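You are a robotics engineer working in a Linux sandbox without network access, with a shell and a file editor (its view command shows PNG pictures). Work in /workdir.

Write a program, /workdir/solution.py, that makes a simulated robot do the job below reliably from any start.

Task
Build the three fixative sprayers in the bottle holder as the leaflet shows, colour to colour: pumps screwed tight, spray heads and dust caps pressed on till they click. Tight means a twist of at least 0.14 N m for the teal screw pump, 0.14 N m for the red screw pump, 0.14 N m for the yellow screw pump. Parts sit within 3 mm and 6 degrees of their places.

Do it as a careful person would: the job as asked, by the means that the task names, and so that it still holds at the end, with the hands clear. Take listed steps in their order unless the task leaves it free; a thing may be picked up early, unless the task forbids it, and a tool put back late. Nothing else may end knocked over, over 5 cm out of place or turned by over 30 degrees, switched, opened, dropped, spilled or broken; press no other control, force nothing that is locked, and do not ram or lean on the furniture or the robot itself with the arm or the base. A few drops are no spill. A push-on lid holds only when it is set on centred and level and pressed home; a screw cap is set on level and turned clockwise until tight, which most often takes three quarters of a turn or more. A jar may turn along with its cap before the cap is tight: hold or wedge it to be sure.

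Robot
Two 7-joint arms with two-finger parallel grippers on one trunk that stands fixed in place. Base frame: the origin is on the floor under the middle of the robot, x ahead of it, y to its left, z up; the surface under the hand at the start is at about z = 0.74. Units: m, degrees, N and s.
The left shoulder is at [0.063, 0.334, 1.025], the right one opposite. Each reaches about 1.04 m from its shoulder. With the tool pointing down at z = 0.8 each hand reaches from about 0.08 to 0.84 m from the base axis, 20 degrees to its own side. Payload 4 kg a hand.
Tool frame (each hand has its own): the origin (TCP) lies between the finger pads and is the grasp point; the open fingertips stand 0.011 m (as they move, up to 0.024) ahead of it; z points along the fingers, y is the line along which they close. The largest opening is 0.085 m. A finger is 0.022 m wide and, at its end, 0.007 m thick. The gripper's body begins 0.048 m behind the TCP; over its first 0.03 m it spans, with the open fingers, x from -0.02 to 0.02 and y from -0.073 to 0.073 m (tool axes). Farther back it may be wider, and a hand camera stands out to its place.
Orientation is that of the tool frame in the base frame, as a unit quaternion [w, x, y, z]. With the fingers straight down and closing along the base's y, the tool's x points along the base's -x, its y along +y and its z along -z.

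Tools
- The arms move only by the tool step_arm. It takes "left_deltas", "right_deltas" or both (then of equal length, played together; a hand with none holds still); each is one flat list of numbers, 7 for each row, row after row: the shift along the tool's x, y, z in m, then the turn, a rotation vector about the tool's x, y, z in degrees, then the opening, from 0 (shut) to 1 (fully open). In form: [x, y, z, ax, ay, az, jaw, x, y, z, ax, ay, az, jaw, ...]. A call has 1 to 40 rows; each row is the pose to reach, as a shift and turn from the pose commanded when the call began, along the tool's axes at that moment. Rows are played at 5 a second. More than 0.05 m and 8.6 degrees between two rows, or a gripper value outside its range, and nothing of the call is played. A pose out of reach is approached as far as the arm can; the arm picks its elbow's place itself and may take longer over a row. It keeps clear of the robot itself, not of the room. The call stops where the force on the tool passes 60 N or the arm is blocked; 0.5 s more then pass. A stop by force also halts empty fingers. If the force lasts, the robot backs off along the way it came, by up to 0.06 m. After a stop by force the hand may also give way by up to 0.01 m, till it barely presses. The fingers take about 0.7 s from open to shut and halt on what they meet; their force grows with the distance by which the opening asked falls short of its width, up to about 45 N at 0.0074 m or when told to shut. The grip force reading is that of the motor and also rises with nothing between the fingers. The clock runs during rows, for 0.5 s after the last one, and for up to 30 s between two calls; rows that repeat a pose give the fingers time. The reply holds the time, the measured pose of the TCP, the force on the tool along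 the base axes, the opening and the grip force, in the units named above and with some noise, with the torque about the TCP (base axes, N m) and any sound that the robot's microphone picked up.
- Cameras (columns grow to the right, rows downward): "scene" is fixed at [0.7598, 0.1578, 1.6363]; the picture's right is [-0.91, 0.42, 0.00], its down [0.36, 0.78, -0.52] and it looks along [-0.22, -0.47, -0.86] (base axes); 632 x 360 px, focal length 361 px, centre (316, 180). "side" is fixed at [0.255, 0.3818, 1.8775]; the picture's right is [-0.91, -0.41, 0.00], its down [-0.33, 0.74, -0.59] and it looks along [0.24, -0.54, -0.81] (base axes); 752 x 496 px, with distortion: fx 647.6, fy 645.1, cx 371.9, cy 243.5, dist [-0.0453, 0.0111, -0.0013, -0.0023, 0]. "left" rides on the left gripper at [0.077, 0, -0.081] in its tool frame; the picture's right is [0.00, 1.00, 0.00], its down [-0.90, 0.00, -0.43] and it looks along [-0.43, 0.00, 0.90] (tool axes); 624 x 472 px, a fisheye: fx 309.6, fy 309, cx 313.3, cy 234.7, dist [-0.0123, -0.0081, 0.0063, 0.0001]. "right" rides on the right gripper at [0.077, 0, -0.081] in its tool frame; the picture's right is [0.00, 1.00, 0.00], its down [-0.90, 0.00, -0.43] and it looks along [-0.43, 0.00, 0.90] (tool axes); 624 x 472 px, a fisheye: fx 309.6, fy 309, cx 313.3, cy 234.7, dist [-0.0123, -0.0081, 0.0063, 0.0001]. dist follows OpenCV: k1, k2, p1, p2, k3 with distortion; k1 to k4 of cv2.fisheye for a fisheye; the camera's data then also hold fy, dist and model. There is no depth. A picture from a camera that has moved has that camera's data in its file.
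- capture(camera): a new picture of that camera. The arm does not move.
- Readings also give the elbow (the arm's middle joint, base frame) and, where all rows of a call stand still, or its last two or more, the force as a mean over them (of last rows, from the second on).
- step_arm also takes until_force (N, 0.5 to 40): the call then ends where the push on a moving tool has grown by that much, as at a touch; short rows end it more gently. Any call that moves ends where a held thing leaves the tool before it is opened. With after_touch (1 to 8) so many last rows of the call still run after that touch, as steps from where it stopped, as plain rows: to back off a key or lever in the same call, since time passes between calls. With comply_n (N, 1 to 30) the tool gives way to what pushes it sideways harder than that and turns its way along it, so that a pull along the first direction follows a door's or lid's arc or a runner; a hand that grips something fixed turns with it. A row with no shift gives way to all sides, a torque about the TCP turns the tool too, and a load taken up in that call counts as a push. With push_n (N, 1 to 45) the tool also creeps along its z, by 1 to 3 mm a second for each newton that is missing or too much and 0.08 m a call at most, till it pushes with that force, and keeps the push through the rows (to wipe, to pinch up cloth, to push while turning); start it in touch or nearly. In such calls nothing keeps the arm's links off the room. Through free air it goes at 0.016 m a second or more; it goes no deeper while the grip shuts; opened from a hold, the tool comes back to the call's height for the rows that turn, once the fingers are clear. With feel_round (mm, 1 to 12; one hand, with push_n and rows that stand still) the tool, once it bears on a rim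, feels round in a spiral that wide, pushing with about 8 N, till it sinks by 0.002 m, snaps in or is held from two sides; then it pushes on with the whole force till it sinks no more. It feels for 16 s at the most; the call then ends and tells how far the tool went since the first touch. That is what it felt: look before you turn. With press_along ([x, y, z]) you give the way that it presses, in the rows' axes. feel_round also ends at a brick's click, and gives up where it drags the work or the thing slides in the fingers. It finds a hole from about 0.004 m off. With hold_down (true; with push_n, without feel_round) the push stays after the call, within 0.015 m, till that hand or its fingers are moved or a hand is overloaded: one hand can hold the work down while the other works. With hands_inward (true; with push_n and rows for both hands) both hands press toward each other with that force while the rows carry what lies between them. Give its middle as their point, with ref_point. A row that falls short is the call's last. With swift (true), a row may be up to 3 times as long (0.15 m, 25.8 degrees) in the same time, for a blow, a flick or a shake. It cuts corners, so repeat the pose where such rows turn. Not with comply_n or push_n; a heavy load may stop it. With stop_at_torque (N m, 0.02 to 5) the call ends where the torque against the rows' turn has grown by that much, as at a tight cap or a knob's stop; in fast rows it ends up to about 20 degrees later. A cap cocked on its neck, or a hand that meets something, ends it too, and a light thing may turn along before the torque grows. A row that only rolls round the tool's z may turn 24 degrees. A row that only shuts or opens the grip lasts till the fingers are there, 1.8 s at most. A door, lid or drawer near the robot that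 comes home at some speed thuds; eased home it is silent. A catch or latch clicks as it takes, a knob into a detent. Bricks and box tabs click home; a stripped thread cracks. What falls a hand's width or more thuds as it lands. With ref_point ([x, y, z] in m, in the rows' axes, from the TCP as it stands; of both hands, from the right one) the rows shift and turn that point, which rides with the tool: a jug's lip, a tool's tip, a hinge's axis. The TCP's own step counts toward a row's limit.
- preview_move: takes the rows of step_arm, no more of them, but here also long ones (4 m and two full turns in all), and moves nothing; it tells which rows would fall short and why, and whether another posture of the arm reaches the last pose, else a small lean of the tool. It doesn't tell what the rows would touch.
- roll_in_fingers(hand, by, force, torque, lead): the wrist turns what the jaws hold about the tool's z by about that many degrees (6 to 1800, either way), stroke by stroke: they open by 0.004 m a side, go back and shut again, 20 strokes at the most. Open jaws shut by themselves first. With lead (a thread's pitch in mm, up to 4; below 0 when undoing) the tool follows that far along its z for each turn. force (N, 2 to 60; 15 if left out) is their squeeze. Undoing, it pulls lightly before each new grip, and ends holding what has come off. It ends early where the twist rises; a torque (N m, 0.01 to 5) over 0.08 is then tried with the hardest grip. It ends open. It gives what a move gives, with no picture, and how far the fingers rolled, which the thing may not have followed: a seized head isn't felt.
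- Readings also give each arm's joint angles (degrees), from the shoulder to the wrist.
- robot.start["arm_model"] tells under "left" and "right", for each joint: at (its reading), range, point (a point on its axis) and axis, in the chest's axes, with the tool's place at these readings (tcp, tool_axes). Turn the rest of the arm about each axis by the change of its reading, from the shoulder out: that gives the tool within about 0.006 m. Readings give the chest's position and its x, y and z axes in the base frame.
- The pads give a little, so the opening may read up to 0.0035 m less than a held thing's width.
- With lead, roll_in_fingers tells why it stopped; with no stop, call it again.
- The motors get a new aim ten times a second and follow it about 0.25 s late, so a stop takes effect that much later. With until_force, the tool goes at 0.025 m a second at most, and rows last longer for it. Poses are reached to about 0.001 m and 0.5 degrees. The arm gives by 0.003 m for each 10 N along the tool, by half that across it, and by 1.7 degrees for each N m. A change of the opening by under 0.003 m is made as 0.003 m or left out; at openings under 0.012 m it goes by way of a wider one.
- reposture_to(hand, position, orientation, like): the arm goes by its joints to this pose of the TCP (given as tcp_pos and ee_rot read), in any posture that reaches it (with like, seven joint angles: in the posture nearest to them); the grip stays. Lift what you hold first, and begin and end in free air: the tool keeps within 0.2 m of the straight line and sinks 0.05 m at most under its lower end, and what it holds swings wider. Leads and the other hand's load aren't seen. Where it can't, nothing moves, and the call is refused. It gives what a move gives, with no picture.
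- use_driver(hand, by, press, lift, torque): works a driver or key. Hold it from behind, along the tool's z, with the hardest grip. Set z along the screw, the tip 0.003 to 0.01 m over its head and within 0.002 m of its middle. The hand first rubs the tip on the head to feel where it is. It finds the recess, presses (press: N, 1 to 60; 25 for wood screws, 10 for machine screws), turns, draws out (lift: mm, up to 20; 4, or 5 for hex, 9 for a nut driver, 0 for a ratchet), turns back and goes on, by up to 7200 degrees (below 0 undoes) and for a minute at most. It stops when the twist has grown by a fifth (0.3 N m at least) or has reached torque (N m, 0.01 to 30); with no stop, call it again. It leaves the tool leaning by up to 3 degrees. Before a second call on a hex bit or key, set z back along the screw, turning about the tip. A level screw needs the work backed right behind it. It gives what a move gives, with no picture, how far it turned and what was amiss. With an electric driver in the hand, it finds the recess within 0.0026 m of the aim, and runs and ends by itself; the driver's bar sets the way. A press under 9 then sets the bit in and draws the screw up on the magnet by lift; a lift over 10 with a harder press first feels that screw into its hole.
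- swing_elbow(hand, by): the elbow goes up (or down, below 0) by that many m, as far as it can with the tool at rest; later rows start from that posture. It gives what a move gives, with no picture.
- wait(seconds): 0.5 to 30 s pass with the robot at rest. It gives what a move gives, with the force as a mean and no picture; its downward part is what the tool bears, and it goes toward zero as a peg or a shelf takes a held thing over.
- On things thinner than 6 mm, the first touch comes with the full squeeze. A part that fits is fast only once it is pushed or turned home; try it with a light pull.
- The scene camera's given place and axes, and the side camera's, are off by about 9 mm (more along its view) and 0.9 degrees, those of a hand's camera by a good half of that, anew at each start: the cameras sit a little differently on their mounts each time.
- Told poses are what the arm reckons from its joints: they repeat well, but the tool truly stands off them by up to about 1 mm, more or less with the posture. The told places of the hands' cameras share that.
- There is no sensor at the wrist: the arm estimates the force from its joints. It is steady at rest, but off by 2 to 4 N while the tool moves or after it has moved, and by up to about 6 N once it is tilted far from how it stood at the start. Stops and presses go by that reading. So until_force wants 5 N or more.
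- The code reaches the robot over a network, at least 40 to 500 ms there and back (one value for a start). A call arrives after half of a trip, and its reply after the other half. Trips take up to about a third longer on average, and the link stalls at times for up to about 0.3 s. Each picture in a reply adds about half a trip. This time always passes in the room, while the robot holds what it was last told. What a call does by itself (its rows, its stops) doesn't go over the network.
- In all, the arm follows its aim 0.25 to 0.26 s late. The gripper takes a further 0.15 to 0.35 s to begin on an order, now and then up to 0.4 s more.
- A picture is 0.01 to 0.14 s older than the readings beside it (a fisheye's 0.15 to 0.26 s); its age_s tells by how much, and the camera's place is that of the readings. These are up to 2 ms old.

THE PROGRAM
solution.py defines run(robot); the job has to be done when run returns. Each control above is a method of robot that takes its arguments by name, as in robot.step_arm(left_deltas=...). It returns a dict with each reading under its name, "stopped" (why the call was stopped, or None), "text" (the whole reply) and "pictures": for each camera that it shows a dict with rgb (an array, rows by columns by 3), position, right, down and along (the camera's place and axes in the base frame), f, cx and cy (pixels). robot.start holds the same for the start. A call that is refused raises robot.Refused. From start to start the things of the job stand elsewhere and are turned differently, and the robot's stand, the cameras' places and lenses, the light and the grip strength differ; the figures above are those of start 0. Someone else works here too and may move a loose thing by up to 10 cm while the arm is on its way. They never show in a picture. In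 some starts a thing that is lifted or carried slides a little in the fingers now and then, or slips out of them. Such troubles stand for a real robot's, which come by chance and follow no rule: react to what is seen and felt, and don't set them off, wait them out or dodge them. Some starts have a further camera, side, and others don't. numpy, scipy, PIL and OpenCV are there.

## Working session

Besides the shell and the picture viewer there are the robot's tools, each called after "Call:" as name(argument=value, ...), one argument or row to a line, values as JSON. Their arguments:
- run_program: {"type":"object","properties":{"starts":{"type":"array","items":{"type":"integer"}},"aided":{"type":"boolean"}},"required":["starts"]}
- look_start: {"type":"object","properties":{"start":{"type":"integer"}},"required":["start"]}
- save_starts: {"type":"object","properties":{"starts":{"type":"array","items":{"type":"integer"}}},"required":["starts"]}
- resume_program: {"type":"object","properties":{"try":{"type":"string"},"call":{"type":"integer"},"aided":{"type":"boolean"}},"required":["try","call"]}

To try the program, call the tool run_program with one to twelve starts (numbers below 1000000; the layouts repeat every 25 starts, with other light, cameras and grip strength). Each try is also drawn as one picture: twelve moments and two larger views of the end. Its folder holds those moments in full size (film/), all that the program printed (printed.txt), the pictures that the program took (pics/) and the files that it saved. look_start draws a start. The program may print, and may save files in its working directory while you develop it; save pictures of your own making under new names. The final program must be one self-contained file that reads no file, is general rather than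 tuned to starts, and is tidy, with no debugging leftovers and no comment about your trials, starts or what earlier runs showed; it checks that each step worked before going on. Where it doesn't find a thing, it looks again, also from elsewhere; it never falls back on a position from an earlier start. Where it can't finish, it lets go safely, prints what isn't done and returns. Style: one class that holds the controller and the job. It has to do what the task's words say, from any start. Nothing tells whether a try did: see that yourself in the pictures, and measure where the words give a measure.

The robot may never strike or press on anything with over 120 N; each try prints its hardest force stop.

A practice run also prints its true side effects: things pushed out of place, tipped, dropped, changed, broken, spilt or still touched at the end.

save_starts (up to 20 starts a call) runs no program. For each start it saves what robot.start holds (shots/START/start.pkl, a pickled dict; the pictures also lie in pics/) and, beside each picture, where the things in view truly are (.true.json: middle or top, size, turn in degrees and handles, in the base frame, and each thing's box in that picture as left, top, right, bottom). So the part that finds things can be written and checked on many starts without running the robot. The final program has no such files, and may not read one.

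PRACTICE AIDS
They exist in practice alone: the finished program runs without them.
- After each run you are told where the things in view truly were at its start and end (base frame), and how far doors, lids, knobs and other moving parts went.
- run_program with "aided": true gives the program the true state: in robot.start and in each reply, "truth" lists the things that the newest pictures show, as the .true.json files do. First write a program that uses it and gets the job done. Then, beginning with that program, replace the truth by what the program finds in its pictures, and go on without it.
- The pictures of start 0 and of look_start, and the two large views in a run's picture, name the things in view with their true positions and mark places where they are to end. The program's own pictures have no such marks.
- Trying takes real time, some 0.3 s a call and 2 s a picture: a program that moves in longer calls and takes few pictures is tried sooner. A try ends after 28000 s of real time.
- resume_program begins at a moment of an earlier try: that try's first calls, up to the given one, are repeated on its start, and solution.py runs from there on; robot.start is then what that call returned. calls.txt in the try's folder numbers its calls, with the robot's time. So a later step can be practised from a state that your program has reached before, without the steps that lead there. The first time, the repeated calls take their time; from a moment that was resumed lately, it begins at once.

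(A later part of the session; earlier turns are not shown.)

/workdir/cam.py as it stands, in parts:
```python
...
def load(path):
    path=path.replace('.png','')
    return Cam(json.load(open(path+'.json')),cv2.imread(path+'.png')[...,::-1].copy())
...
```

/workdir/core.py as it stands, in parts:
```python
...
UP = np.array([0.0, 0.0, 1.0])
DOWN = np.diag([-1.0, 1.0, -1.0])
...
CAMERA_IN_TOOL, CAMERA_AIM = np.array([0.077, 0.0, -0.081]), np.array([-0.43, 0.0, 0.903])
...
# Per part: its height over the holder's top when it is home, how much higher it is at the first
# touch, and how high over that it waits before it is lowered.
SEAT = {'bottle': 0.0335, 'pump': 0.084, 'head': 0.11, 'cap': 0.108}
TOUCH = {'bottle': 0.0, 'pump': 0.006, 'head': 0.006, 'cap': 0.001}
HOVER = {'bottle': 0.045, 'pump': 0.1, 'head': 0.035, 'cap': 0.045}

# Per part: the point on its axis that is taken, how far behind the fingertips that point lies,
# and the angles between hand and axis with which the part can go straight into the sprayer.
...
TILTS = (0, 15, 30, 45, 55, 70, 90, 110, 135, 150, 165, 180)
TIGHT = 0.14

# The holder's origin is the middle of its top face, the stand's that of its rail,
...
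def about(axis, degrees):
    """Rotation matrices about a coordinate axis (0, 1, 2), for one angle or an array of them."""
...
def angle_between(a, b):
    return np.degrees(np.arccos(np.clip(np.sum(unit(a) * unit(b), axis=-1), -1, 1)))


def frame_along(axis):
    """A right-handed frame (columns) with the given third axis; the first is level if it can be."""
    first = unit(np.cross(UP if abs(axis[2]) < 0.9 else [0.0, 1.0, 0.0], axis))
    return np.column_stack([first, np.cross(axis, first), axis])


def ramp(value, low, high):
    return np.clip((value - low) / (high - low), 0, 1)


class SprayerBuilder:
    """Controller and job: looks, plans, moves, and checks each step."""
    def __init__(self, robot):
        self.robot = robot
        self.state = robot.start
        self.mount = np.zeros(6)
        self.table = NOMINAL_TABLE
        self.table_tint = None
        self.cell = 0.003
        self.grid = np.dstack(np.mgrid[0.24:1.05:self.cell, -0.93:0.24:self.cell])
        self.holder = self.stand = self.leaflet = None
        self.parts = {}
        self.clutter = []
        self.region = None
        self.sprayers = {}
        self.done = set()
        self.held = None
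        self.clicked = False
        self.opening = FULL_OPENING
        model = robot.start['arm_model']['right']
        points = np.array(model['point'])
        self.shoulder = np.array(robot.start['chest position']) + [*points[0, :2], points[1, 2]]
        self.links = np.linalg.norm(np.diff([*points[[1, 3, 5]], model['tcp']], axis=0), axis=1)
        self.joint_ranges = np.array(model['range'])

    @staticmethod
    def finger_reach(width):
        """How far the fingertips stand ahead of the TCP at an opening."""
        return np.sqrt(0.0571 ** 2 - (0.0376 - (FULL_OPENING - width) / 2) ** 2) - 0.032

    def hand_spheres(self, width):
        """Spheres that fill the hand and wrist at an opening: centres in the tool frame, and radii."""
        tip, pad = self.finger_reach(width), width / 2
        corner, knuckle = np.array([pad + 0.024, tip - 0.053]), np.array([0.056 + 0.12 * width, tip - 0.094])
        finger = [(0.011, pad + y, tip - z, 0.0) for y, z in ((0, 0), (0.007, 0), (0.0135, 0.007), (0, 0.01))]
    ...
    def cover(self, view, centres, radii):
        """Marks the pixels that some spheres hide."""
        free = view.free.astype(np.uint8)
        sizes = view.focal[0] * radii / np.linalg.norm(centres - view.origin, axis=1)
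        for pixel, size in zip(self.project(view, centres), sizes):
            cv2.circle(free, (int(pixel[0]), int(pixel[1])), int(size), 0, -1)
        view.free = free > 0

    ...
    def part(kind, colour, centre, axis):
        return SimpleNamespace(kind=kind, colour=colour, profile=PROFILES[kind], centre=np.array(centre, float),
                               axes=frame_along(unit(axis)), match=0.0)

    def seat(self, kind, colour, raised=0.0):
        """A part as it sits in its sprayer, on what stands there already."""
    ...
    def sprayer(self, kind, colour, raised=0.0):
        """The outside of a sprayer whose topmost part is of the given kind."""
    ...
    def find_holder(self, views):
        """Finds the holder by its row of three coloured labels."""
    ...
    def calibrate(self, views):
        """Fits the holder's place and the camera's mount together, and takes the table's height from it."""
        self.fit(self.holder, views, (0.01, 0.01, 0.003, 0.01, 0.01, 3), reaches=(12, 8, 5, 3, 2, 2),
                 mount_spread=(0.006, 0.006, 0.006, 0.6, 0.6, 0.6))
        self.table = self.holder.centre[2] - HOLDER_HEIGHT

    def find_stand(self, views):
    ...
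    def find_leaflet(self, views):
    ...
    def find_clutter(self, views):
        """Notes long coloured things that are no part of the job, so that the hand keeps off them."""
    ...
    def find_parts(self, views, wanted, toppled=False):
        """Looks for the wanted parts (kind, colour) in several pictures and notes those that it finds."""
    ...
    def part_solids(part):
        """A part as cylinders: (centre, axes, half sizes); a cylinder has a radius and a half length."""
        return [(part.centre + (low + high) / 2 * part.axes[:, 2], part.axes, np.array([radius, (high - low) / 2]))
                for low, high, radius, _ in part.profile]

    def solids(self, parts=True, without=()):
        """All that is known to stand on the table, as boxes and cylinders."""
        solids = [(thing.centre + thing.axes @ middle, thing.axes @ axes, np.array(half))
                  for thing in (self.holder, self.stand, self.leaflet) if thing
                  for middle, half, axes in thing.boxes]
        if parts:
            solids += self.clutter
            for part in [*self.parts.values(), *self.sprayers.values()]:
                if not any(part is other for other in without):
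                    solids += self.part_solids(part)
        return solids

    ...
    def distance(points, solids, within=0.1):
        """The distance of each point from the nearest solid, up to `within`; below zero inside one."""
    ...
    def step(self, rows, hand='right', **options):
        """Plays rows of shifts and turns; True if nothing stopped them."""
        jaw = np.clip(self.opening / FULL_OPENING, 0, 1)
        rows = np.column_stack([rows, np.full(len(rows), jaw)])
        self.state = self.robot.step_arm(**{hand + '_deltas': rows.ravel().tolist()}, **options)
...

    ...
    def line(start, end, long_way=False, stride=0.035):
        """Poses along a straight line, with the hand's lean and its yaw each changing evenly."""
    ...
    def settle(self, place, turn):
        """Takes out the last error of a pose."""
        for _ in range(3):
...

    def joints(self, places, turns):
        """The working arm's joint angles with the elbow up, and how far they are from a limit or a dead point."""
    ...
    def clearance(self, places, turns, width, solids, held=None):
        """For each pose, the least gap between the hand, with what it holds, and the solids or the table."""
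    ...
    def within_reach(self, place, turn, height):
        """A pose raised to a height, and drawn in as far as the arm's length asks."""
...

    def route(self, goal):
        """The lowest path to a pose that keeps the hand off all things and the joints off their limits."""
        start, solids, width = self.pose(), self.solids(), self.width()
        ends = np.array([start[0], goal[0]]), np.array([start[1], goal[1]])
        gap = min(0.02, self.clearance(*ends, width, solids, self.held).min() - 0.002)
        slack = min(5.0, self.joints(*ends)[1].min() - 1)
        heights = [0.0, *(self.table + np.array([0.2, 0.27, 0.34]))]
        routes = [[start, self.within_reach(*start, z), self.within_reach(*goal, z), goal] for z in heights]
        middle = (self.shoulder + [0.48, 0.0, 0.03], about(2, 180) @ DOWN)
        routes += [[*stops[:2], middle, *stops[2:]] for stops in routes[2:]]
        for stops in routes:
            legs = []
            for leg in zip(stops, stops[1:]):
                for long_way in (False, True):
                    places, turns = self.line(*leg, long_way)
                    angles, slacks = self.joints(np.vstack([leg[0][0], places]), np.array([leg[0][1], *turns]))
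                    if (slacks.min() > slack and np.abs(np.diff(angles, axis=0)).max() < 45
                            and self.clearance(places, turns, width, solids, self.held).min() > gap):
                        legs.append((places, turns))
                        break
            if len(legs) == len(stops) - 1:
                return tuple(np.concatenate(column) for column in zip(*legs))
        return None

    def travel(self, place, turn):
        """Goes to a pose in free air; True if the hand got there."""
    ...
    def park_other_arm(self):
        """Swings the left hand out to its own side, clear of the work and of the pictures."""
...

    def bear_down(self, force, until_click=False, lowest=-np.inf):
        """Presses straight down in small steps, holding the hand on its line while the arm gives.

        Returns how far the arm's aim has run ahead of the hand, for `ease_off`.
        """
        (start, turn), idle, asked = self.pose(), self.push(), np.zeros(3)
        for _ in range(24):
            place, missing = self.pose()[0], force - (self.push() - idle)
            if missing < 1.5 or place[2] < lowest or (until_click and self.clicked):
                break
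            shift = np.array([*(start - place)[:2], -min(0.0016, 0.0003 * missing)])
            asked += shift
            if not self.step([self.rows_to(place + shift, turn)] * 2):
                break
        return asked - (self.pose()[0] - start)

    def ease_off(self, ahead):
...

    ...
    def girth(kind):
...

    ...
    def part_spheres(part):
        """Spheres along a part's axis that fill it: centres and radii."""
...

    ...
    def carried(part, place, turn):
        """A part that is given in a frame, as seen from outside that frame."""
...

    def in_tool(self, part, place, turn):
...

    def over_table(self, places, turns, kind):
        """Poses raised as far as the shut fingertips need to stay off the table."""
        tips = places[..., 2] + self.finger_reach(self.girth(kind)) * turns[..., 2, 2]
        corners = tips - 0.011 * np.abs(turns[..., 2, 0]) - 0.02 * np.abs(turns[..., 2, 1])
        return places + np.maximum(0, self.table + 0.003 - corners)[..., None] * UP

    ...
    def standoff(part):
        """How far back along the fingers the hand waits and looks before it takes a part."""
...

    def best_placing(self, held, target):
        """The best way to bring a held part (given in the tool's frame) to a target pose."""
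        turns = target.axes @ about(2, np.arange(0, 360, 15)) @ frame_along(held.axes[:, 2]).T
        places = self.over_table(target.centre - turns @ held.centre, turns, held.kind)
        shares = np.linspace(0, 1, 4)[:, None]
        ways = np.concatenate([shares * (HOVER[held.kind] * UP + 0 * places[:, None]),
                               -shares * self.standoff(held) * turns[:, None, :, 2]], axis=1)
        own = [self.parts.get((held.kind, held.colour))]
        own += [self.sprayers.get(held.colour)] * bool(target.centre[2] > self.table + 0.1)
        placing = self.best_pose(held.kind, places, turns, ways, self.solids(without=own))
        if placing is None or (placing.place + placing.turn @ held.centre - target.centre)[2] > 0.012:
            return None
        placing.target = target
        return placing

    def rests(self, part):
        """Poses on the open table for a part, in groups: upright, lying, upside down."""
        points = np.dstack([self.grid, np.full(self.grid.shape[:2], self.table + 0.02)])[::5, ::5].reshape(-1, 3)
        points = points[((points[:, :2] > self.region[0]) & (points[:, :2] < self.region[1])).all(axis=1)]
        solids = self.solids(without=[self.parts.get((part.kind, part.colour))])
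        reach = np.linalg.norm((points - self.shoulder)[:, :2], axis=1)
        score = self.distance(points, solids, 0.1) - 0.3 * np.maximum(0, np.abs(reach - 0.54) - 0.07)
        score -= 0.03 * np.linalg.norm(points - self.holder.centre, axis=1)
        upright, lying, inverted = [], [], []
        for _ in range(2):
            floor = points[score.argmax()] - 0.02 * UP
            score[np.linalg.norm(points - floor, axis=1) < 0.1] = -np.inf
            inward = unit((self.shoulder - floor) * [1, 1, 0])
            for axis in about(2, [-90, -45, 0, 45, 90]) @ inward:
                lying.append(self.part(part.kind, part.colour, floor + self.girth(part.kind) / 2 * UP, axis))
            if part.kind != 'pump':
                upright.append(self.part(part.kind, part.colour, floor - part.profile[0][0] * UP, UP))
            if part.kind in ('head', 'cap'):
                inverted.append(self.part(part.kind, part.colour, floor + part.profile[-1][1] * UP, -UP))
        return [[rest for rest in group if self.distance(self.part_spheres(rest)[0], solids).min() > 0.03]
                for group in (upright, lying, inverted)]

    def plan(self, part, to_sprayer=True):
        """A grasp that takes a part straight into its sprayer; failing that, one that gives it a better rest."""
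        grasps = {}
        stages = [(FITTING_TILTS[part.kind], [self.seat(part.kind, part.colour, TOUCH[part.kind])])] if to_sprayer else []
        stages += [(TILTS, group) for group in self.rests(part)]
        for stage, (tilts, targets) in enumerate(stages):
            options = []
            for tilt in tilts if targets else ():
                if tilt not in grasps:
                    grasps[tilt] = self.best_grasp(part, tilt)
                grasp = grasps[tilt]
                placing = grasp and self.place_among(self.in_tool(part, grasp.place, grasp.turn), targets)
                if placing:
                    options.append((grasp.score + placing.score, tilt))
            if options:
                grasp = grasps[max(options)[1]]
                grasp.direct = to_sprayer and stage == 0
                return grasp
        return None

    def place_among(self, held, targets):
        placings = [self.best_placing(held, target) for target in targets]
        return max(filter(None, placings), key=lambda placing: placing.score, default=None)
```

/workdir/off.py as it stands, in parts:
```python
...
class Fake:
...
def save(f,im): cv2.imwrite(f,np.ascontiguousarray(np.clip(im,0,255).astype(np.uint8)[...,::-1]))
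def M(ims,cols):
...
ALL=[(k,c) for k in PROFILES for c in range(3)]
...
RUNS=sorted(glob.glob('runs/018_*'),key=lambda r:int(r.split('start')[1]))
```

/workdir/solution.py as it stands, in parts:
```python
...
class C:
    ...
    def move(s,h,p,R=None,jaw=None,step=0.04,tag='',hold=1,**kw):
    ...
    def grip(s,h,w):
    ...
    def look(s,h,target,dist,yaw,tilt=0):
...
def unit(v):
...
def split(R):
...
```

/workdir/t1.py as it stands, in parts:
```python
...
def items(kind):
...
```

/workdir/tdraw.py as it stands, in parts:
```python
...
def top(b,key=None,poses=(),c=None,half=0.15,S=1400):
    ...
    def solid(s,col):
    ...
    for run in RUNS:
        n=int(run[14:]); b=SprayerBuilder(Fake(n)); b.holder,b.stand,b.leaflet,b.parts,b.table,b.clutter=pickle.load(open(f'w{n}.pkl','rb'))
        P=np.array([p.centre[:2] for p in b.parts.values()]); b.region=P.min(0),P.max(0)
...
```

View /workdir/m1.png

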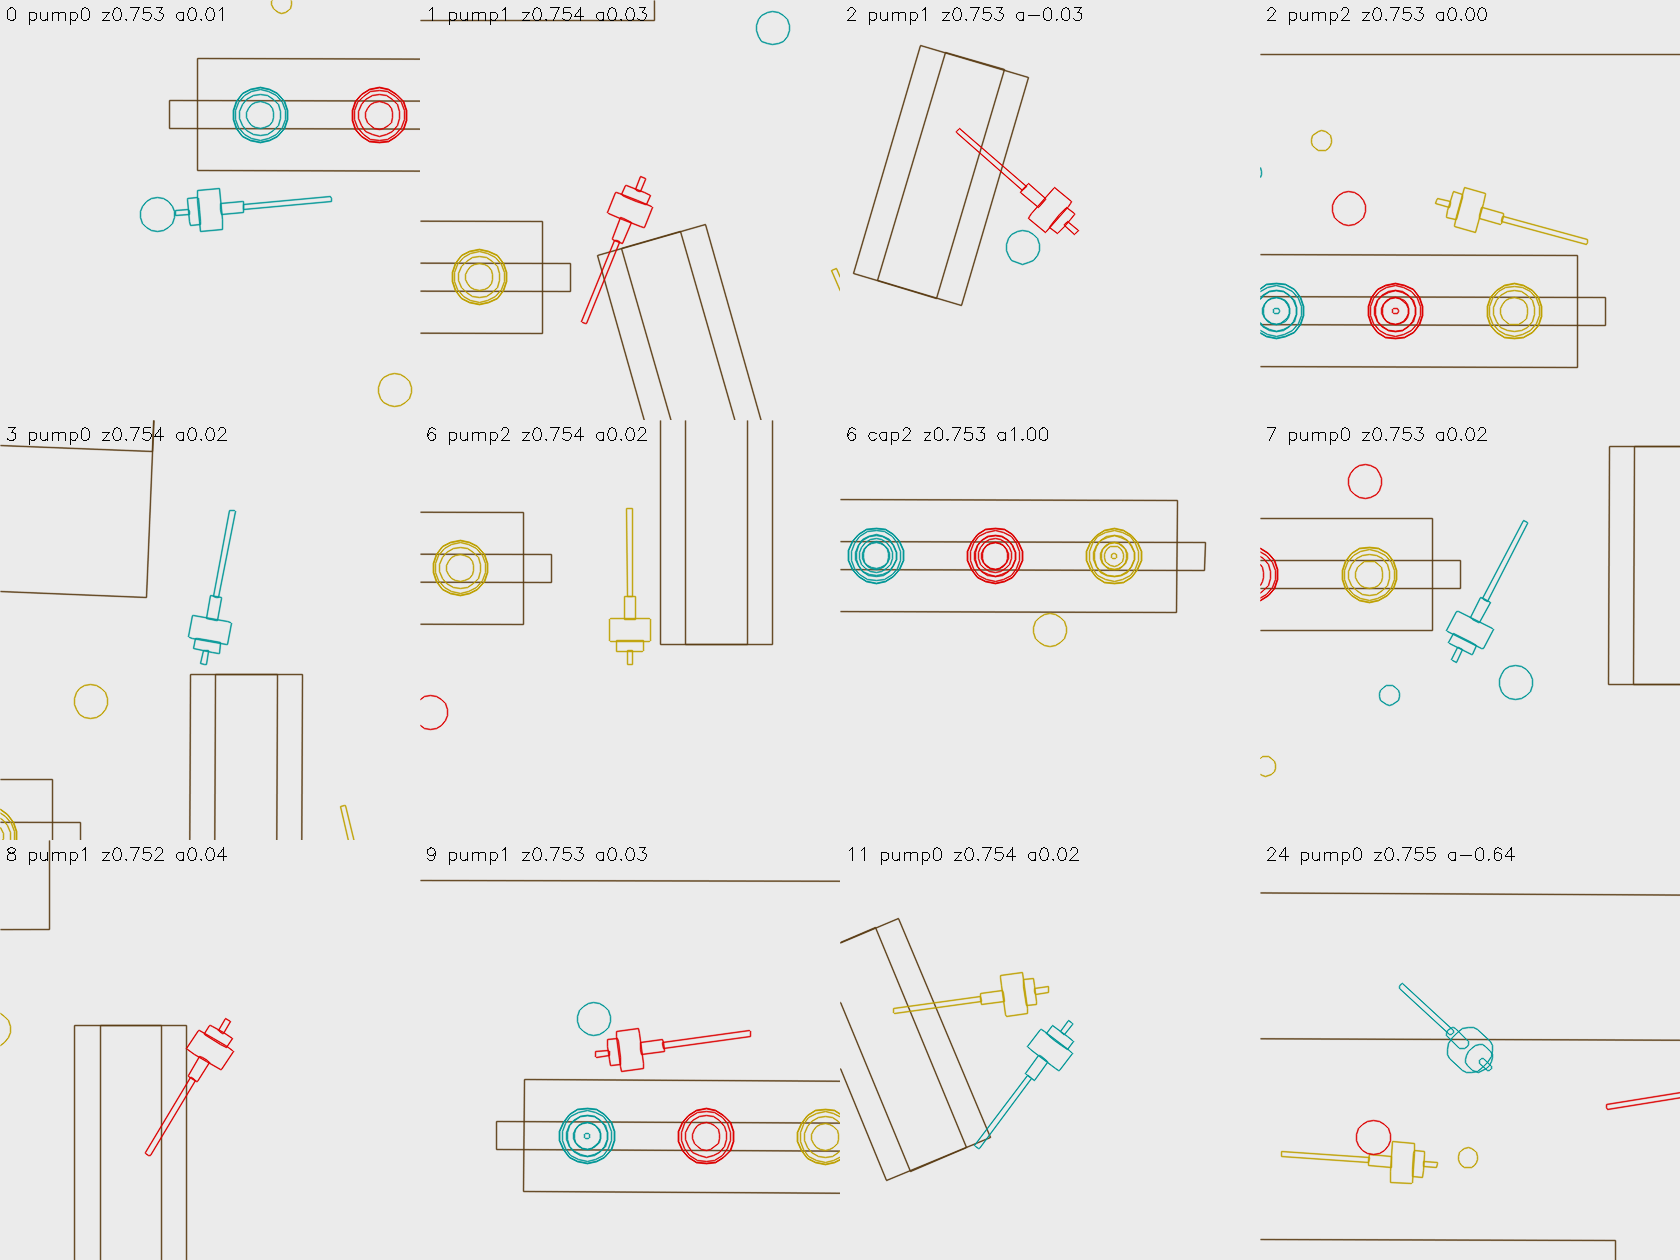

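```bash
cd /workdir; cat > ed.py <<'E'
def sub(f,a,b,n=1):
    f=f if '/' in f else __import__('glob').glob(f'/workdir/src/{f}_*.py')[0]
    s=open(f).read(); assert s.count(a)>=1,(f,a); open(f,'w').write(s.replace(a,b) if n==0 else s.replace(a,b,n))
def cut(f,a,b,new):
    """replace from marker a up to (not including) marker b"""
    f=f if '/' in f else __import__('glob').glob(f'/workdir/src/{f}_*.py')[0]
    s=open(f).read(); i=s.index(a); j=s.index(b,i+1) if b else len(s); open(f,'w').write(s[:i]+new+s[j:])
E
python3 - <<'E'
from ed import *
cut('a',"# Per part: the point on its axis","TIGHT =",'''# Per part: where it may be taken, as (point on its axis, width there, depth behind the fingertips).
# It goes into the sprayer only by the first of these, and only with one of the listed angles between
# the hand and its axis; the others serve to get it out of a tight corner.
HOLDS = {
    'bottle': ((0.018, 0.0394, 0.012), (0.049, 0.0196, 0.006), (-0.03, 0.0394, 0.008)),
    'pump': ((0.0, 0.029, 0.0065), (0.0, 0.029, 0.0035), (-0.02, 0.008, 0.005), (0.0265, 0.004, 0.004),
             (-0.04, 0.004, 0.005), (-0.06, 0.004, 0.005), (-0.08, 0.004, 0.005)),
    'head': ((0.0, 0.0144, 0.005),),
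    'cap': ((0.003, 0.0242, 0.005),),
}
FITTING_TILTS = {'bottle': (0, 15, 30, 45, 55), 'pump': (45, 55, 65, 70), 'head': (0, 8, 15), 'cap': (0, 8, 15)}
TILTS = (0, 15, 30, 45, 55, 65, 80, 90, 100, 115, 125, 135, 150, 165, 180)
''')
cut('f',"    @staticmethod\n    def girth","    @staticmethod\n    def part_spheres","")
cut('f',"    def over_table",'    @staticmethod\n    def standoff','''    def lack_of_height(self, places, turns, width):
        """By how much poses have to be raised to keep the fingertips off the table."""
        tips = places[..., 2] + self.finger_reach(width) * turns[..., 2, 2]
        corners = tips - 0.011 * np.abs(turns[..., 2, 0]) - (width / 2 + 0.011) * np.abs(turns[..., 2, 1])
        return np.maximum(0, self.table + 0.003 - corners)

    def best_pose(self, places, turns, ways, width, solids, merit):
        """The best of several poses at which the hand opens or shuts on a width, or None if none will do.

        `ways` holds, per pose, the shifts from it that the hand has to pass on its way in and out.
        """
        passed, lean = places[:, None] + ways, angle_between(turns[..., 2], -UP)
        angles, slack = self.joints(passed, turns[:, None])
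        slack = slack.min(axis=1)
        merit = merit + 2 * ramp(slack, 5, 30) - lean / 60 - np.abs(angles[:, 0, 6]) / 400
        usable = np.flatnonzero((slack > 5) & (lean < 72) & np.isfinite(merit))
        gaps = self.clearance(places[usable], turns[usable], width + 0.007, solids)
        rough = (merit[usable] + 5 * np.sqrt(ramp(gaps, 0, 0.016)))[gaps > 0.001]
        usable, best = usable[gaps > 0.001][np.argsort(-rough)[:25]], None
        for opening, worth in ((max(width + 0.018, 0.02), 1.0), (max(width + 0.007, 0.0125), 0.0)):
            gaps = self.clearance(passed[usable], turns[usable, None], opening, solids).min(axis=1)
            for index, gap, score in zip(usable, gaps, merit[usable] + worth + 5 * np.sqrt(ramp(gaps, 0, 0.016))):
                if gap > 0.001 and (best is None or score > best.score):
                    best = SimpleNamespace(place=places[index], turn=turns[index], width=width, opening=opening,
                                           score=score, gap=gap)
        return best

    def best_grasp(self, part, tilt, hold):
        """The best way to take a part by a hold, with a given angle between the hand and the part's axis."""
        anchor, width, depth = hold
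        spins = about(2, np.arange(0, 360, 7.5))
        turns = np.concatenate([part.axes @ spins @ about(1, signed) @ DOWN for signed in {tilt, -tilt}])
        turns = turns[turns[:, 2, 2] < -0.3]
        turns, aside = np.tile(turns, (3, 1, 1)), np.repeat([0.0, 0.004, -0.004], len(turns))
        # A small part is taken with the lower corner of leaning fingers.
        along_pad = aside - 0.009 * turns[:, 2, 0] * (part.kind in ('head', 'cap'))
        places = (part.centre + anchor * part.axes[:, 2] - along_pad[:, None] * turns[..., 0]
                  - (self.finger_reach(width) - depth) * turns[..., 2])
        lack = self.lack_of_height(places, turns, width)
        places, solids = places + lack[:, None] * UP, self.solids(without=[part], near=part.centre)
        ways = -np.linspace(0, self.standoff(part), 5)[:, None] * turns[:, None, :, 2]
        eyes = places + ways[:, -1] + turns @ CAMERA_IN_TOOL
        sight = part.centre + np.linspace(0.15, 1, 12)[:, None] * (eyes[:, None] - part.centre)
        merit = -3.0 * (self.distance(sight, solids, 0.01).min(axis=1) < 0.006)
        merit -= 2 * ramp(angle_between(eyes - part.centre, UP), 35, 65) + 200 * np.abs(aside)
        merit -= 3 * np.abs(turns[:, 2, 1]) + 0.7 * HOLDS[part.kind].index(hold) ** 0.5
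        merit[(lack > 0.5 * depth) | (np.abs(along_pad) > 0.008)] = -np.inf
        return self.best_pose(places, turns, ways, width, solids, merit)

''')
cut('f',"    def best_placing","    def rests",'''    def best_placing(self, held, width, targets):
        """The best way to bring a part that is held (given in the tool's frame) to one of some poses."""
        placings = []
        for target in targets:
            turns = target.axes @ about(2, np.arange(0, 360, 15)) @ frame_along(held.axes[:, 2]).T
            turns = turns[np.abs(turns[:, 2, 1]) < 0.15]
            places = target.centre - turns @ held.centre
            lack, shares = self.lack_of_height(places, turns, width), np.linspace(0, 1, 4)[:, None]
            ways = np.concatenate([shares * (HOVER[held.kind] * UP + 0 * places[:, None]),
                                   -shares * self.standoff(held) * turns[:, None, :, 2]], axis=1)
            own = [self.parts.get((held.kind, held.colour))]
            own += [self.sprayers.get(held.colour)] * bool(target.centre[2] > self.table + 0.1)
            placing = self.best_pose(places + lack[:, None] * UP, turns, ways, width,
                                     self.solids(without=own, near=target.centre),
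                                     np.where(lack > 0.012, -np.inf, -200 * lack))
            if placing:
                placing.target = target
                placings.append(placing)
        return max(placings, key=lambda placing: placing.score, default=None)

''')
sub('f',"floor + self.girth(part.kind) / 2 * UP","floor + HOLDS[part.kind][0][1] / 2 * UP")
cut('f',"    def plan(",None,'''    def plan(self, part, to_sprayer=True):
        """A grasp that takes a part straight into its sprayer; failing that, one that gives it a better rest."""
        kind, grasps, options = part.kind, {}, []
        stages = [(FITTING_TILTS[kind], HOLDS[kind][:1], [self.seat(kind, part.colour)] if to_sprayer else [])]
        stages += [(TILTS, HOLDS[kind], targets) for targets in self.rests(part)]
        for stage, (tilts, holds, targets) in enumerate(stages):
            for tilt in tilts if targets else ():
                for hold in holds:
                    if (tilt, hold) not in grasps:
                        grasps[tilt, hold] = self.best_grasp(part, tilt, hold)
                grasp = max(filter(None, (grasps[tilt, hold] for hold in holds)), key=lambda g: g.score, default=None)
                placing = grasp and self.best_placing(self.in_tool(part, grasp.place, grasp.turn), grasp.width, targets)
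                if placing:
                    options.append((grasp.score + 0.3 * placing.score - 3 * stage, stage == 0, grasp))
            if any(grasp.gap > 0.005 for *_, grasp in options):
                break
        if not options:
            return None
        _, direct, grasp = max(options, key=lambda option: option[0])
        grasp.direct = direct
        return grasp
''')
sub('d',"def solids(self, parts=True, without=()):","def solids(self, parts=True, without=(), near=None):")
sub('d',"""                    solids += self.part_solids(part)
        return solids""","""                    solids += self.part_solids(part)
        return [solid for solid in solids if near is None or self.distance(near, [solid], 0.3) < 0.3]""")
E
cat > tplan2.py <<'E'
from off import *
from tdraw import top
ims=[]
for run in RUNS:
    n=int(run[14:]); b=SprayerBuilder(Fake(n)); b.holder,b.stand,b.leaflet,b.parts,b.table,b.clutter=pickle.load(open(f'w{n}.pkl','rb'))
    P=np.array([p.centre[:2] for p in b.parts.values()]); b.region=P.min(0),P.max(0); out=[]; t0=time.time()
    for k,c in ALL:
        p=b.parts.get((k,c))
        g=p and b.plan(p)
        if g and (k=='pump' or not g.direct or g.gap<0.008):
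            h=b.in_tool(p,g.place,g.turn)
            out.append(f"{k[0]}{c}:{'D' if g.direct else 'R'}{angle_between(-g.turn[:,2],p.axes[:,2]):.0f}/w{g.width*1000:.0f}/g{g.gap*1000:.0f}{'n' if g.opening<g.width+.012 else ''}{'v' if g.turn[2,0]<-.1 else ''}")
        if not g: out.append(f'{k[0]}{c}:NONE')
        if not g or g.gap<0.005:
            im=top(b,(k,c),[(g.place,g.turn,g.opening)] if g else []); cv2.putText(im,f'{n} {out[-1]}',(5,20),0,.6,(0,0,0)); ims.append(im)
        b.parts.pop((k,c),None); b.sprayers[c]=b.sprayer(k,c)
    print(n,' '.join(out),round(time.time()-t0,1))
save('m1.png',M(ims,4))
E
python3 tplan2.py
```

```text
0 p0:R80/w8/g5nv p1:D55/w29/g7 p2:D70/w29/g16 4.1
1 p0:D70/w29/g27 p1:R90/w4/g9 p2:D70/w29/g28 3.5
2 p0:D70/w29/g4 p1:R90/w4/g7 p2:R100/w4/g13 5.9
3 p0:R80/w8/g16 p1:D55/w29/g10 p2:D70/w29/g19 3.4
5 p0:R90/w29/g24 p1:D55/w29/g25 p2:R90/w29/g23 5.6
6 p0:D70/w29/g25 p1:D55/w29/g25 p2:D45/w29/g3v c2:D0/w24/g5 4.2
7 p0:R80/w4/g20 p1:D55/w29/g25 p2:D70/w29/g14 c1:D8/w24/g7v 4.5
8 p0:R90/w4/g17 p1:R100/w4/g14 p2:D70/w29/g19 5.0
9 p0:D65/w29/g4 p1:R90/w4/g5 p2:R115/w29/g13 6.1
10 p0:D70/w29/g25 p1:D55/w29/g14 p2:D70/w29/g8n 3.0
11 p0:R90/w8/g16 p1:D55/w29/g25 p2:D70/w29/g24v h1:R55/w14/g17 3.1
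24 p0:R125/w29/g3 p1:R100/w8/g17 p2:D70/w29/g4 c2:D0/w24/g7 7.0
```

```bash
cd /workdir; python3 - <<'E'
from ed import *
cut('a',"    'pump': ((0.0, 0.029, 0.0065)","    'head': ((0.0, 0.0144","""    'pump': ((0.0, 0.029, 0.0065), (0.0, 0.029, 0.0035), (-0.027, 0.008, 0.005), (-0.042, 0.004, 0.005),
             (-0.06, 0.004, 0.005), (-0.08, 0.004, 0.005), (0.029, 0.004, 0.004)),
""")
sub('a',"(0.049, 0.0196, 0.006)","(0.053, 0.0196, 0.006)")
sub('a',"HOVER = {'bottle': 0.045, 'pump': 0.1, 'head': 0.035, 'cap': 0.045}","HOVER = {'bottle': 0.05, 'pump': 0.115, 'head': 0.04, 'cap': 0.05}")
sub('a',"touch, and how high over that it waits","touch, and how high over its home it waits")
sub('a',"TIGHT = 0.14\n","""
# Pumps are turned by the step above their collar, with the fingertips standing on the collar.
COLLAR_TOP, STEP_WIDTH, STROKE = 0.0078, 0.019, 288
TIGHT = 0.14

# Places (x, y) and turns (yaw, tilt) from which the whole table is seen.
SURVEY = ((0.58, -0.6, 90, 0), (0.58, -0.35, 90, 0), (0.58, -0.1, 90, 0), (0.6, -0.05, 180, -15), (0.6, -0.33, 180, 0),
          (0.6, -0.6, 180, -15), (0.58, -0.55, 270, 0), (0.58, -0.28, 270, 0), (0.56, -0.02, 270, 0))
""")
sub('f',"""        ways = -np.linspace(0, self.standoff(part), 5)[:, None] * turns[:, None, :, 2]
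""","""        ways = -np.linspace(0, self.standoff(part), 5)[:, None] * turns[:, None, :, 2]
""")
sub('f',"""        return self.best_pose(places, turns, ways, width, solids, merit)
""","""        solids += [solid for solid in self.part_solids(part) if 2 * solid[2][0] > width + 0.002]
        return self.best_pose(places, turns, ways, width, solids, merit)
""")
sub('e',"start, solids, width = self.pose(), self.solids(), self.width()","start, solids, width = self.pose(), self.solids(), max(self.width(), self.opening)")
sub('e',"""    def bear_down(""","""    def roll(self, degrees, per_row=24, **options):
        \"\"\"Turns the hand about its own axis; clockwise as seen from the wrist.\"\"\"
        angles = np.linspace(0, degrees, int(np.ceil(abs(degrees) / per_row)) + 1)[1:]
        return self.step(angles[:, None] * [0, 0, 0, 0, 0, 1], **options)

    def back_away(self, length=0.08):
        \"\"\"Leaves a place by the roomiest of a few straight ways.\"\"\"
        (place, turn), solids = self.pose(), self.solids()
        ways = [UP, -turn[:, 2], unit(UP - turn[:, 2])]
        if self.held:
            lengthwise = turn @ self.held.axes[:, 2]
            ways += [unit(sign * lengthwise * [1, 1, 0] + rise * UP) for sign in (1, -1) for rise in (0.4, 1)]
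        passed = place + np.linspace(0.1, 1, 10)[:, None] * length * np.array(ways)[:, None]
        hand, load = (self.clearance(passed, turn, self.width(), solids, held) for held in (None, self.held))
        score = 5 * np.minimum(hand.min(axis=1), 0.006) + np.minimum(load, 0.015).mean(axis=1)
        score += 0.002 * np.array(ways)[:, 2] + 0.01 * np.minimum(self.joints(passed, turn)[1].min(axis=1), 3)
        return self.move(passed[score.argmax(), -1], stride=0.012)

    def bear_down(""")
sub('b',"        self.held = None\n","        self.held = None\n        self.lost_at = {}\n")
E
cat > src/g_job.py <<'E'

    # ------------------------------------------------------------------ looking round

    def look_from(self, place, turn):
        """A list with the picture from a pose; empty if the hand cannot go there."""
        pose = self.within_reach(place, turn, 0.0)
        roomy = self.clearance(*pose, FULL_OPENING, self.solids(), self.held) > 0.03
        self.opening = self.opening if self.held else FULL_OPENING
        return [self.look()] if roomy and self.joints(*pose)[1] > 5 and self.travel(*pose) else []

    def look_at(self, target, distance, yaw, tilt):
        turn = about(2, yaw) @ about(1, -tilt) @ DOWN
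        return self.look_from(target - turn @ (CAMERA_IN_TOOL + distance * CAMERA_AIM), turn)

    def survey(self, shift=(0.0, 0.0, 0.0)):
        return [view for x, y, yaw, tilt in SURVEY
                for view in self.look_from(np.array([x, y, self.table + 0.28]) + shift,
                                           about(2, yaw) @ about(1, -tilt) @ DOWN)]

    def explore(self):
        """Finds the holder, calibrates the camera on it, and then finds everything else."""
        views = self.survey()
        self.holder = self.find_holder(views)
        if self.holder is None:
            views += self.survey((-0.05, 0.1, 0.0))
            self.holder = self.find_holder(views)
        if self.holder is None:
            raise RuntimeError('the bottle holder was not found')
        for yaw, tilt in ((270, 20), (180, -25), (90, 20), (90, -35)):
            views += self.look_at(self.holder.centre, 0.3, yaw, tilt)
        self.calibrate(views)
        self.stand, self.leaflet = self.find_stand(views), self.find_leaflet(views)
        self.find_clutter(views)
        self.find_parts(views, [(kind, colour) for kind in PROFILES for colour in range(3)])
        places = np.array([thing.centre[:2] for thing in (self.holder, *self.parts.values())])
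        self.region = places.min(axis=0) - 0.01, places.max(axis=0) + 0.01

    def search(self, key):
        """Looks for a part that is not where it was: round that place first, then over the whole table."""
        near, views = self.lost_at.get(key), []
        if near is not None:
            near = np.array([*near[:2], self.table + 0.02])
            for yaw, tilt in ((90, 5), (180, -20), (270, 5), (135, 25), (225, 25)):
                views += self.look_at(near, 0.3, yaw, tilt)
            self.find_parts(views, [key], toppled=True)
        for shift in ((0.0, 0.0, 0.0), (-0.07, -0.12, -0.03)):
            if key not in self.parts:
                views += self.survey(shift)
                self.find_parts(views, [key], toppled=True)
        return key in self.parts

    def lose(self, key, place):
        """Forgets where a part is, and notes where to look for it."""
        self.parts.pop(key, None)
        self.lost_at[key] = place

    # ------------------------------------------------------------------ taking and putting down

    def confirm(self, part):
        """A loose part's pose from a fresh picture, or None if it is no longer there."""
        seen = copy(part)
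        sway = (0.01, 0.01, 0.01) if abs(part.axes[2, 2]) > 0.99 else (2, 2, 6)
        self.fit(seen, [self.look()], (0.004, 0.004, 0.0003, *sway), reaches=(12, 6, 3, 2))
        return seen if seen.match > 0.8 * LEAST_MATCH[part.kind] else None

    def take(self, key, grasp):
        """Goes to a part, checks its place, grips it and lifts it. True if it is in the hand."""
        part = self.parts[key]
        self.opening = grasp.opening
        if not self.travel(grasp.place - self.standoff(part) * grasp.turn[:, 2], grasp.turn):
            return False
        seen = self.confirm(part)
        if seen is None:
            self.lose(key, part.centre)
            return False
        self.parts[key], change = seen, seen.axes @ part.axes.T
        place, turn = seen.centre + change @ (grasp.place - part.centre), change @ grasp.turn
        if np.linalg.norm(place - grasp.place) > max(0.003, 0.5 * grasp.gap):
            return False
        self.move(place - 0.8 * self.standoff(part) * turn[:, 2], turn)
        if self.move(place, turn, stride=0.005, until_force=8) and self.settle(place, turn):
            self.grip(grasp.width - (0.0055 if grasp.width > 0.03 else 0.008))
            if abs(self.width() - grasp.width) < 0.0025:
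                self.held = self.in_tool(seen, *self.pose())
                self.held.centre[1], self.held.width = 0.0, self.width()
                self.held.axes = frame_along(unit(self.held.axes[:, 2] * [1, 0, 1]))
                self.lose(key, seen.centre)
                self.move(self.pose()[0] + 0.006 * UP, stride=0.003)
                self.back_away()
                return self.still_held()
            self.grip(grasp.opening)
        self.move(place - self.standoff(part) * turn[:, 2], turn)
        self.lose(key, seen.centre)
        return False

    def still_held(self):
        """Whether the part is still between the fingers; if not, it is noted as lost below the hand."""
        if self.held and ('left the tool' in self.state['text'] or abs(self.width() - self.held.width) > 0.003):
            self.lose((self.held.kind, self.held.colour), self.pose()[0])
            self.held = None
        return self.held is not None

    def measure_hold(self, view):
        """Finds how the held part sits in the fingers, and hides it in the picture. Gives how far it slid."""
        place, turn = self.pose()
        seen, close = self.carried(self.held, place, turn), copy(view)
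        close.free = view.lit
        small = seen.kind in ('head', 'cap')
        spread = (0.003, 0.0003, 0.0003, 0.3, 3, 0.3) if small else (0.003, 0.0003, 0.005, 0.5, 8, 0.5)
        self.fit(seen, [close], spread, turn, reaches=(16, 8, 4, 2))
        centres, radii = self.part_spheres(seen)
        self.cover(view, centres, 1.3 * radii + 0.001)
        before, self.held = self.held, self.in_tool(seen, place, turn)
        return np.linalg.norm(self.held.centre - before.centre), angle_between(self.held.axes[:, 2], before.axes[:, 2])

    def pose_for(self, target, turn):
        """The pose nearest to a turn of the hand that has the held part at a target."""
        axis, wanted = turn @ self.held.axes[:, 2], target.axes[:, 2]
        turn = Rotation.from_rotvec(unit(np.cross(axis, wanted)) * angle_between(axis, wanted),
                                    degrees=True).as_matrix() @ turn
        return target.centre - turn @ self.held.centre, turn

    def release(self, opening):
        """Opens the fingers and draws them back along their own line."""
        standoff, self.held = self.standoff(self.held), None
        self.grip(opening)
        place, turn = self.pose()
        self.move(place - standoff * turn[:, 2], stride=0.012)

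    def put_down(self):
        """Lays the held part on the open table."""
        placings = (self.best_placing(self.held, self.held.width, targets) for targets in self.rests(self.held))
        placing = next(filter(None, placings), None)
        if placing is None:
            raise RuntimeError('there is no room to put a part down')
        if not self.travel(placing.place + 0.05 * UP, placing.turn):
            return self.still_held()
        self.move(placing.place - 0.0015 * UP, placing.turn, stride=0.005, until_force=6)
        if self.still_held():
            self.parts[self.held.kind, self.held.colour] = placing.target
            self.release(placing.opening)

    # ------------------------------------------------------------------ building

    def see_sprayer(self, view, kind, colour, raised=0.0):
        """Fits a sprayer, built up to a part of the given kind, to a picture."""
        return self.fit(self.sprayer(kind, colour, raised), [view], (0.0015, 0.0015, 0.0002, 0.01, 0.01, 0.01),
                        reaches=(8, 4, 2))

    def insert(self):
        """Brings the held part into its sprayer and lets go of it. True if it got there."""
        kind, colour = self.held.kind, self.held.colour
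        placing = self.best_placing(self.held, self.held.width, [self.seat(kind, colour)])
        if placing is None or not self.travel(placing.place + HOVER[kind] * UP, placing.turn):
            return False
        view = self.look()
        shift, turned = self.measure_hold(view)
        if kind != 'bottle':
            below = self.see_sprayer(view, self.sprayers[colour].kind, colour)
        place, turn = self.pose_for(self.seat(kind, colour), placing.turn)
        self.move(place + 0.9 * HOVER[kind] * UP, turn)
        self.settle(place + 0.9 * HOVER[kind] * UP, turn)
        touch = place + TOUCH[kind] * UP
        if kind in ('bottle', 'pump'):
            self.move(touch - 0.008 * UP, turn, stride=0.005, until_force=6)
            arrived = self.pose()[0][2] - touch[2] < 0.004
        else:
            arrived = self.move(touch + 0.003 * UP, turn, stride=0.005, until_force=6)
            if arrived:
                self.settle(touch + 0.003 * UP, turn)
                self.clicked = False
                self.ease_off(self.bear_down(28, until_click=True, lowest=place[2] - 0.003))
        if not self.still_held():
            return False
        if not arrived:
            self.move(place + HOVER[kind] * UP, turn)
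            return False
        self.release(placing.opening)
        self.sprayers[colour] = self.see_sprayer(self.look(), kind, colour, TOUCH[kind] * (kind == 'pump'))
        return True

    def screw(self, colour):
        """Runs a pump down its thread and tightens it. Pressing on it keeps the bottle from turning along."""
        home = self.seat('bottle', colour).centre
        home[2] = self.seat('pump', colour).centre[2] + COLLAR_TOP + self.finger_reach(STEP_WIDTH) + 0.001
        wound = about(2, STROKE / 2 - self.joints(home, about(2, 180) @ DOWN)[0][6] + 180) @ DOWN
        self.opening, rest = STEP_WIDTH + 0.012, TOUCH['pump']
        if not self.travel(home + 0.04 * UP, wound):
            return False
        for stroke in range(7):
            self.move(home + rest * UP, wound, stride=0.005, until_force=8)
            self.settle(home + rest * UP, wound)
            self.grip(STEP_WIDTH - 0.008)
            if abs(self.width() - STEP_WIDTH) > 0.003:
                break
            hard, top = stroke >= 3, self.pose()[0][2]
            ahead = self.bear_down(40 if hard else 12)
            if hard:
                self.roll(STROKE / 3, 6, push_n=40, stop_at_torque=0.4)
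            else:
                self.roll(STROKE / 2, push_n=12)
                self.roll(STROKE / 2, push_n=12)
            loaded = self.state['right_torque'][2]
            self.ease_off(ahead)
            rest = max(0.0, rest - (top - self.pose()[0][2]))
            self.grip(STEP_WIDTH + 0.012)
            if hard and loaded - self.state['right_torque'][2] > TIGHT:
                self.move(home + 0.05 * UP)
                self.sprayers[colour] = self.see_sprayer(self.look(), 'pump', colour)
                return True
            self.move(home + (rest + 0.005) * UP)
            self.travel(home + (rest + 0.005) * UP, wound)
        self.grip(STEP_WIDTH + 0.012)
        self.move(home + 0.05 * UP)
        return False

    def press_from_above(self, kind, colour):
        """Presses a head or a cap home with the shut fingertips."""
        seat = self.seat(kind, colour)
        home = seat.centre + (seat.profile[-1][1] + self.finger_reach(0.0)) * UP
        turn, self.opening = about(2, 180) @ DOWN, 0.0
        if self.travel(home + 0.04 * UP, turn):
            self.move(home + (TOUCH[kind] + 0.004) * UP, turn, stride=0.005, until_force=6)
            self.ease_off(self.bear_down(46, until_click=True, lowest=home[2] - 0.004))
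            self.move(home + 0.04 * UP, turn)
        return self.clicked

    def fit_part(self, key):
        """One try at getting a part into its sprayer. True when it is there and fast."""
        kind, colour = key
        if key not in self.parts and not self.search(key):
            return False
        grasp = self.plan(self.parts[key])
        if grasp is None or not self.take(key, grasp):
            return False
        if not (grasp.direct and self.insert()):
            if self.still_held():
                self.put_down()
            return False
        if kind == 'pump':
            return self.screw(colour)
        return kind == 'bottle' or self.clicked or self.press_from_above(kind, colour)

    def build(self):
        self.park_other_arm()
        self.explore()
        for kind in PROFILES:
            for colour in range(3):
                for _ in range(6):
                    if self.fit_part((kind, colour)):
                        self.done.add((kind, colour))
                        break
                else:
                    raise RuntimeError(f'{kind} {colour}')

    def run(self):
        try:
            self.build()
        except (RuntimeError, self.robot.Refused) as error:
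            print('Stopped:', error)
        self.travel(self.shoulder + [0.42, 0.0, 0.03], about(2, 180) @ DOWN)
E
cat > src/z_run.py <<'E'


def run(robot):
    SprayerBuilder(robot).run()
E
cat > dev.py <<'E'


# ======================= development harness
import pickle as _pk, time as _time, traceback as _tb
np.set_printoptions(precision=4,suppress=True,linewidth=250)
_NAME={'bottle':'small %s bottle','pump':'%s screw pump','head':'%s spray head','cap':'%s dust cap'}
_F=open('dev.txt','w',buffering=1); _TH={}; _PICS=[]; _DEPTH=[0]; _N=[0]; _B=[None]
def _p(*a): print('  '*_DEPTH[0]+' '.join(str(x) for x in a),file=_F)
class _Proxy:
    def __init__(s,r): s._r=r; s.start=r.start; s.Refused=r.Refused
    def __getattr__(s,n):
        f=getattr(s._r,n)
        def g(**k):
            r=f(**k); _N[0]+=1
            for t in r.get('truth') or []: _TH[t['name']]=t
            if n=='capture':
                b=_B[0]; p=dict(r['pictures'][k['camera']]); p['rgb']=cv2.imencode('.png',p['rgb'])[1]
                p.update(read={a:v for a,v in b.state.items() if a!='pictures'},truth=r.get('truth'),call=_N[0],held=copy(b.held),mount=b.mount.copy()); _PICS.append(p)
                _p(f'#{_N[0]} PIC {len(_PICS)-1}')
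            else:
                h='left' if 'left_deltas' in k else 'right'
                ex=[l for l in r['text'].split('\n') if not l.startswith(('clock','left_','right_','chest','left joints','right joints'))]
                o={a:v for a,v in k.items() if not a.endswith('deltas') and a not in('position','orientation','like','hand')}
                _p(f'#{_N[0]}',n[:4],len(k.get(h+'_deltas',[]))//7,o or '',r['clock'],r[h+'_tcp_pos'],'F',r[h+'_wrist_force'],'Tz',r[h+'_torque'][2],'w',r[h+'_width'],'q',[round(a) for a in r[h+'_joint angles']],r['stopped'] or '',ex or '')
            return r
        return g
def _tc(p): return p.centre+p.axes[:,2]*{'bottle':0.0005,'pump':-0.03075}.get(p.kind,0)
def _err(p):
    t=_TH.get(_NAME[p.kind]%COLOURS[p.colour])
    s=f'{p.kind}{p.colour} {p.centre} ax {p.axes[:,2].round(2)} m {p.match:.2f}'
    return s+(f" | err {((_tc(p)-t['centre'])*1000).round(1)} tilt {angle_between(p.axes[:,2],UP):.0f}/{t['tilt']}" if t else '')
def _short(x):
    if isinstance(x,SimpleNamespace):
        if hasattr(x,'profile'): return _err(x)
        if hasattr(x,'gap'): return f"pose {x.place} z {x.turn[:,2].round(2)} x {x.turn[:,0].round(2)} w {x.width:.3f} open {x.opening:.3f} gap {x.gap:.3f} {getattr(x,'direct','')}"
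        return '.'
    if isinstance(x,np.ndarray): return x.round(4) if x.ndim==1 else '.'
    if isinstance(x,list): return f'[{len(x)}]'
    return x
def _wrap(n,after=None):
    f=getattr(SprayerBuilder,n)
    def g(self,*a,**k):
        _p('>'+n,*[_short(x) for x in a if n not in('take',)]); _DEPTH[0]+=1
        try: r=f(self,*a,**k)
        finally: _DEPTH[0]-=1
        _p('<'+n,_short(r),after(self,a,r) if after else ''); return r
    setattr(SprayerBuilder,n,g)
def _stack(b,a,r):
    c=COLOURS[r.colour]; return f'socket off {((r.centre-b.seat("bottle",r.colour).centre)*1000).round(1)} '+' '.join(f"{k[0]}{(np.array(_TH[_NAME[k]%c]['centre'])*1000).round().astype(int)}t{_TH[_NAME[k]%c]['tilt']}" for k in PROFILES if _NAME[k]%c in _TH and list(PROFILES).index(k)<=list(PROFILES).index(r.kind))
for _n in 'fit_part search plan take confirm put_down insert screw press_from_above bear_down inspect clear_around check_part'.split():
    if hasattr(SprayerBuilder,_n): _wrap(_n)
_wrap('explore',lambda b,a,r:f'mount {b.mount} holder {b.holder.centre} {b.holder.slots}\n'+'\n'.join(_err(p) for p in b.parts.values()))
_wrap('find_parts',lambda b,a,r:[_err(b.parts[k]) for k in a[1] if k in b.parts] if len(a[1])<4 else '')
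_wrap('measure_hold',lambda b,a,r:f'{b.held.centre} {b.held.axes[:,2].round(3)} '+_err(b.carried(b.held,*b.pose())) if b.held else '')
_wrap('see_sprayer',_stack)
def run(robot):
    t0=_time.time(); b=_B[0]=SprayerBuilder(_Proxy(robot))
    try: b.run()
    except Exception: _p(_tb.format_exc()); print(_tb.format_exc()[-600:])
    _pk.dump(_PICS,open('pics.pkl','wb'))
    print('calls',_N[0],'pics',len(_PICS),'clock',b.state['clock'],'real',round(_time.time()-t0),'done',len(b.done))
E
cat > mk.py <<'E'
import glob,sys
s=''.join(open(f).read() for f in sorted(glob.glob('/workdir/src/[a-z]_*.py')))
if 'final' not in sys.argv:
    s+=open('/workdir/dev.py').read()
    for f in sys.argv[1:]: s+=open(f).read()
open('/workdir/solution.py','w').write(s); compile(s,'s','exec'); print(len(s.split('\n')),'lines')
E
python3 mk.py; python3 tplan2.py
```

```text
1283 lines
0 p0:R80/w8/g4nv p1:D55/w29/g7 p2:D70/w29/g16 4.1
1 p0:D70/w29/g27 p1:R90/w4/g7 p2:D70/w29/g28 3.8
2 p0:D70/w29/g4 p1:R80/w8/g6v p2:R90/w4/g7 6.1
3 p0:R80/w8/g7 p1:D55/w29/g10 p2:D70/w29/g19 3.3
5 p0:R90/w29/g24 p1:D55/w29/g25 p2:R90/w29/g23 5.8
6 p0:D70/w29/g25 p1:D55/w29/g25 p2:D45/w29/g3v c2:D0/w24/g5 4.4
7 p0:R80/w4/g20 p1:D55/w29/g25 p2:D70/w29/g14 c1:D8/w24/g7v 4.8
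8 p0:R100/w29/g14 p1:R100/w4/g6 p2:D70/w29/g19 5.3
9 p0:D65/w29/g4 p1:R90/w4/g5 p2:R115/w29/g13 6.4
10 p0:D70/w29/g25 p1:D55/w29/g14 p2:D70/w29/g8n 3.0
11 p0:R90/w8/g8 p1:D55/w29/g25 p2:D70/w29/g24v h1:R55/w14/g17 3.2
24 p0:R125/w29/g3 p1:R100/w4/g24 p2:D70/w29/g4 c2:D0/w24/g7 7.1
```

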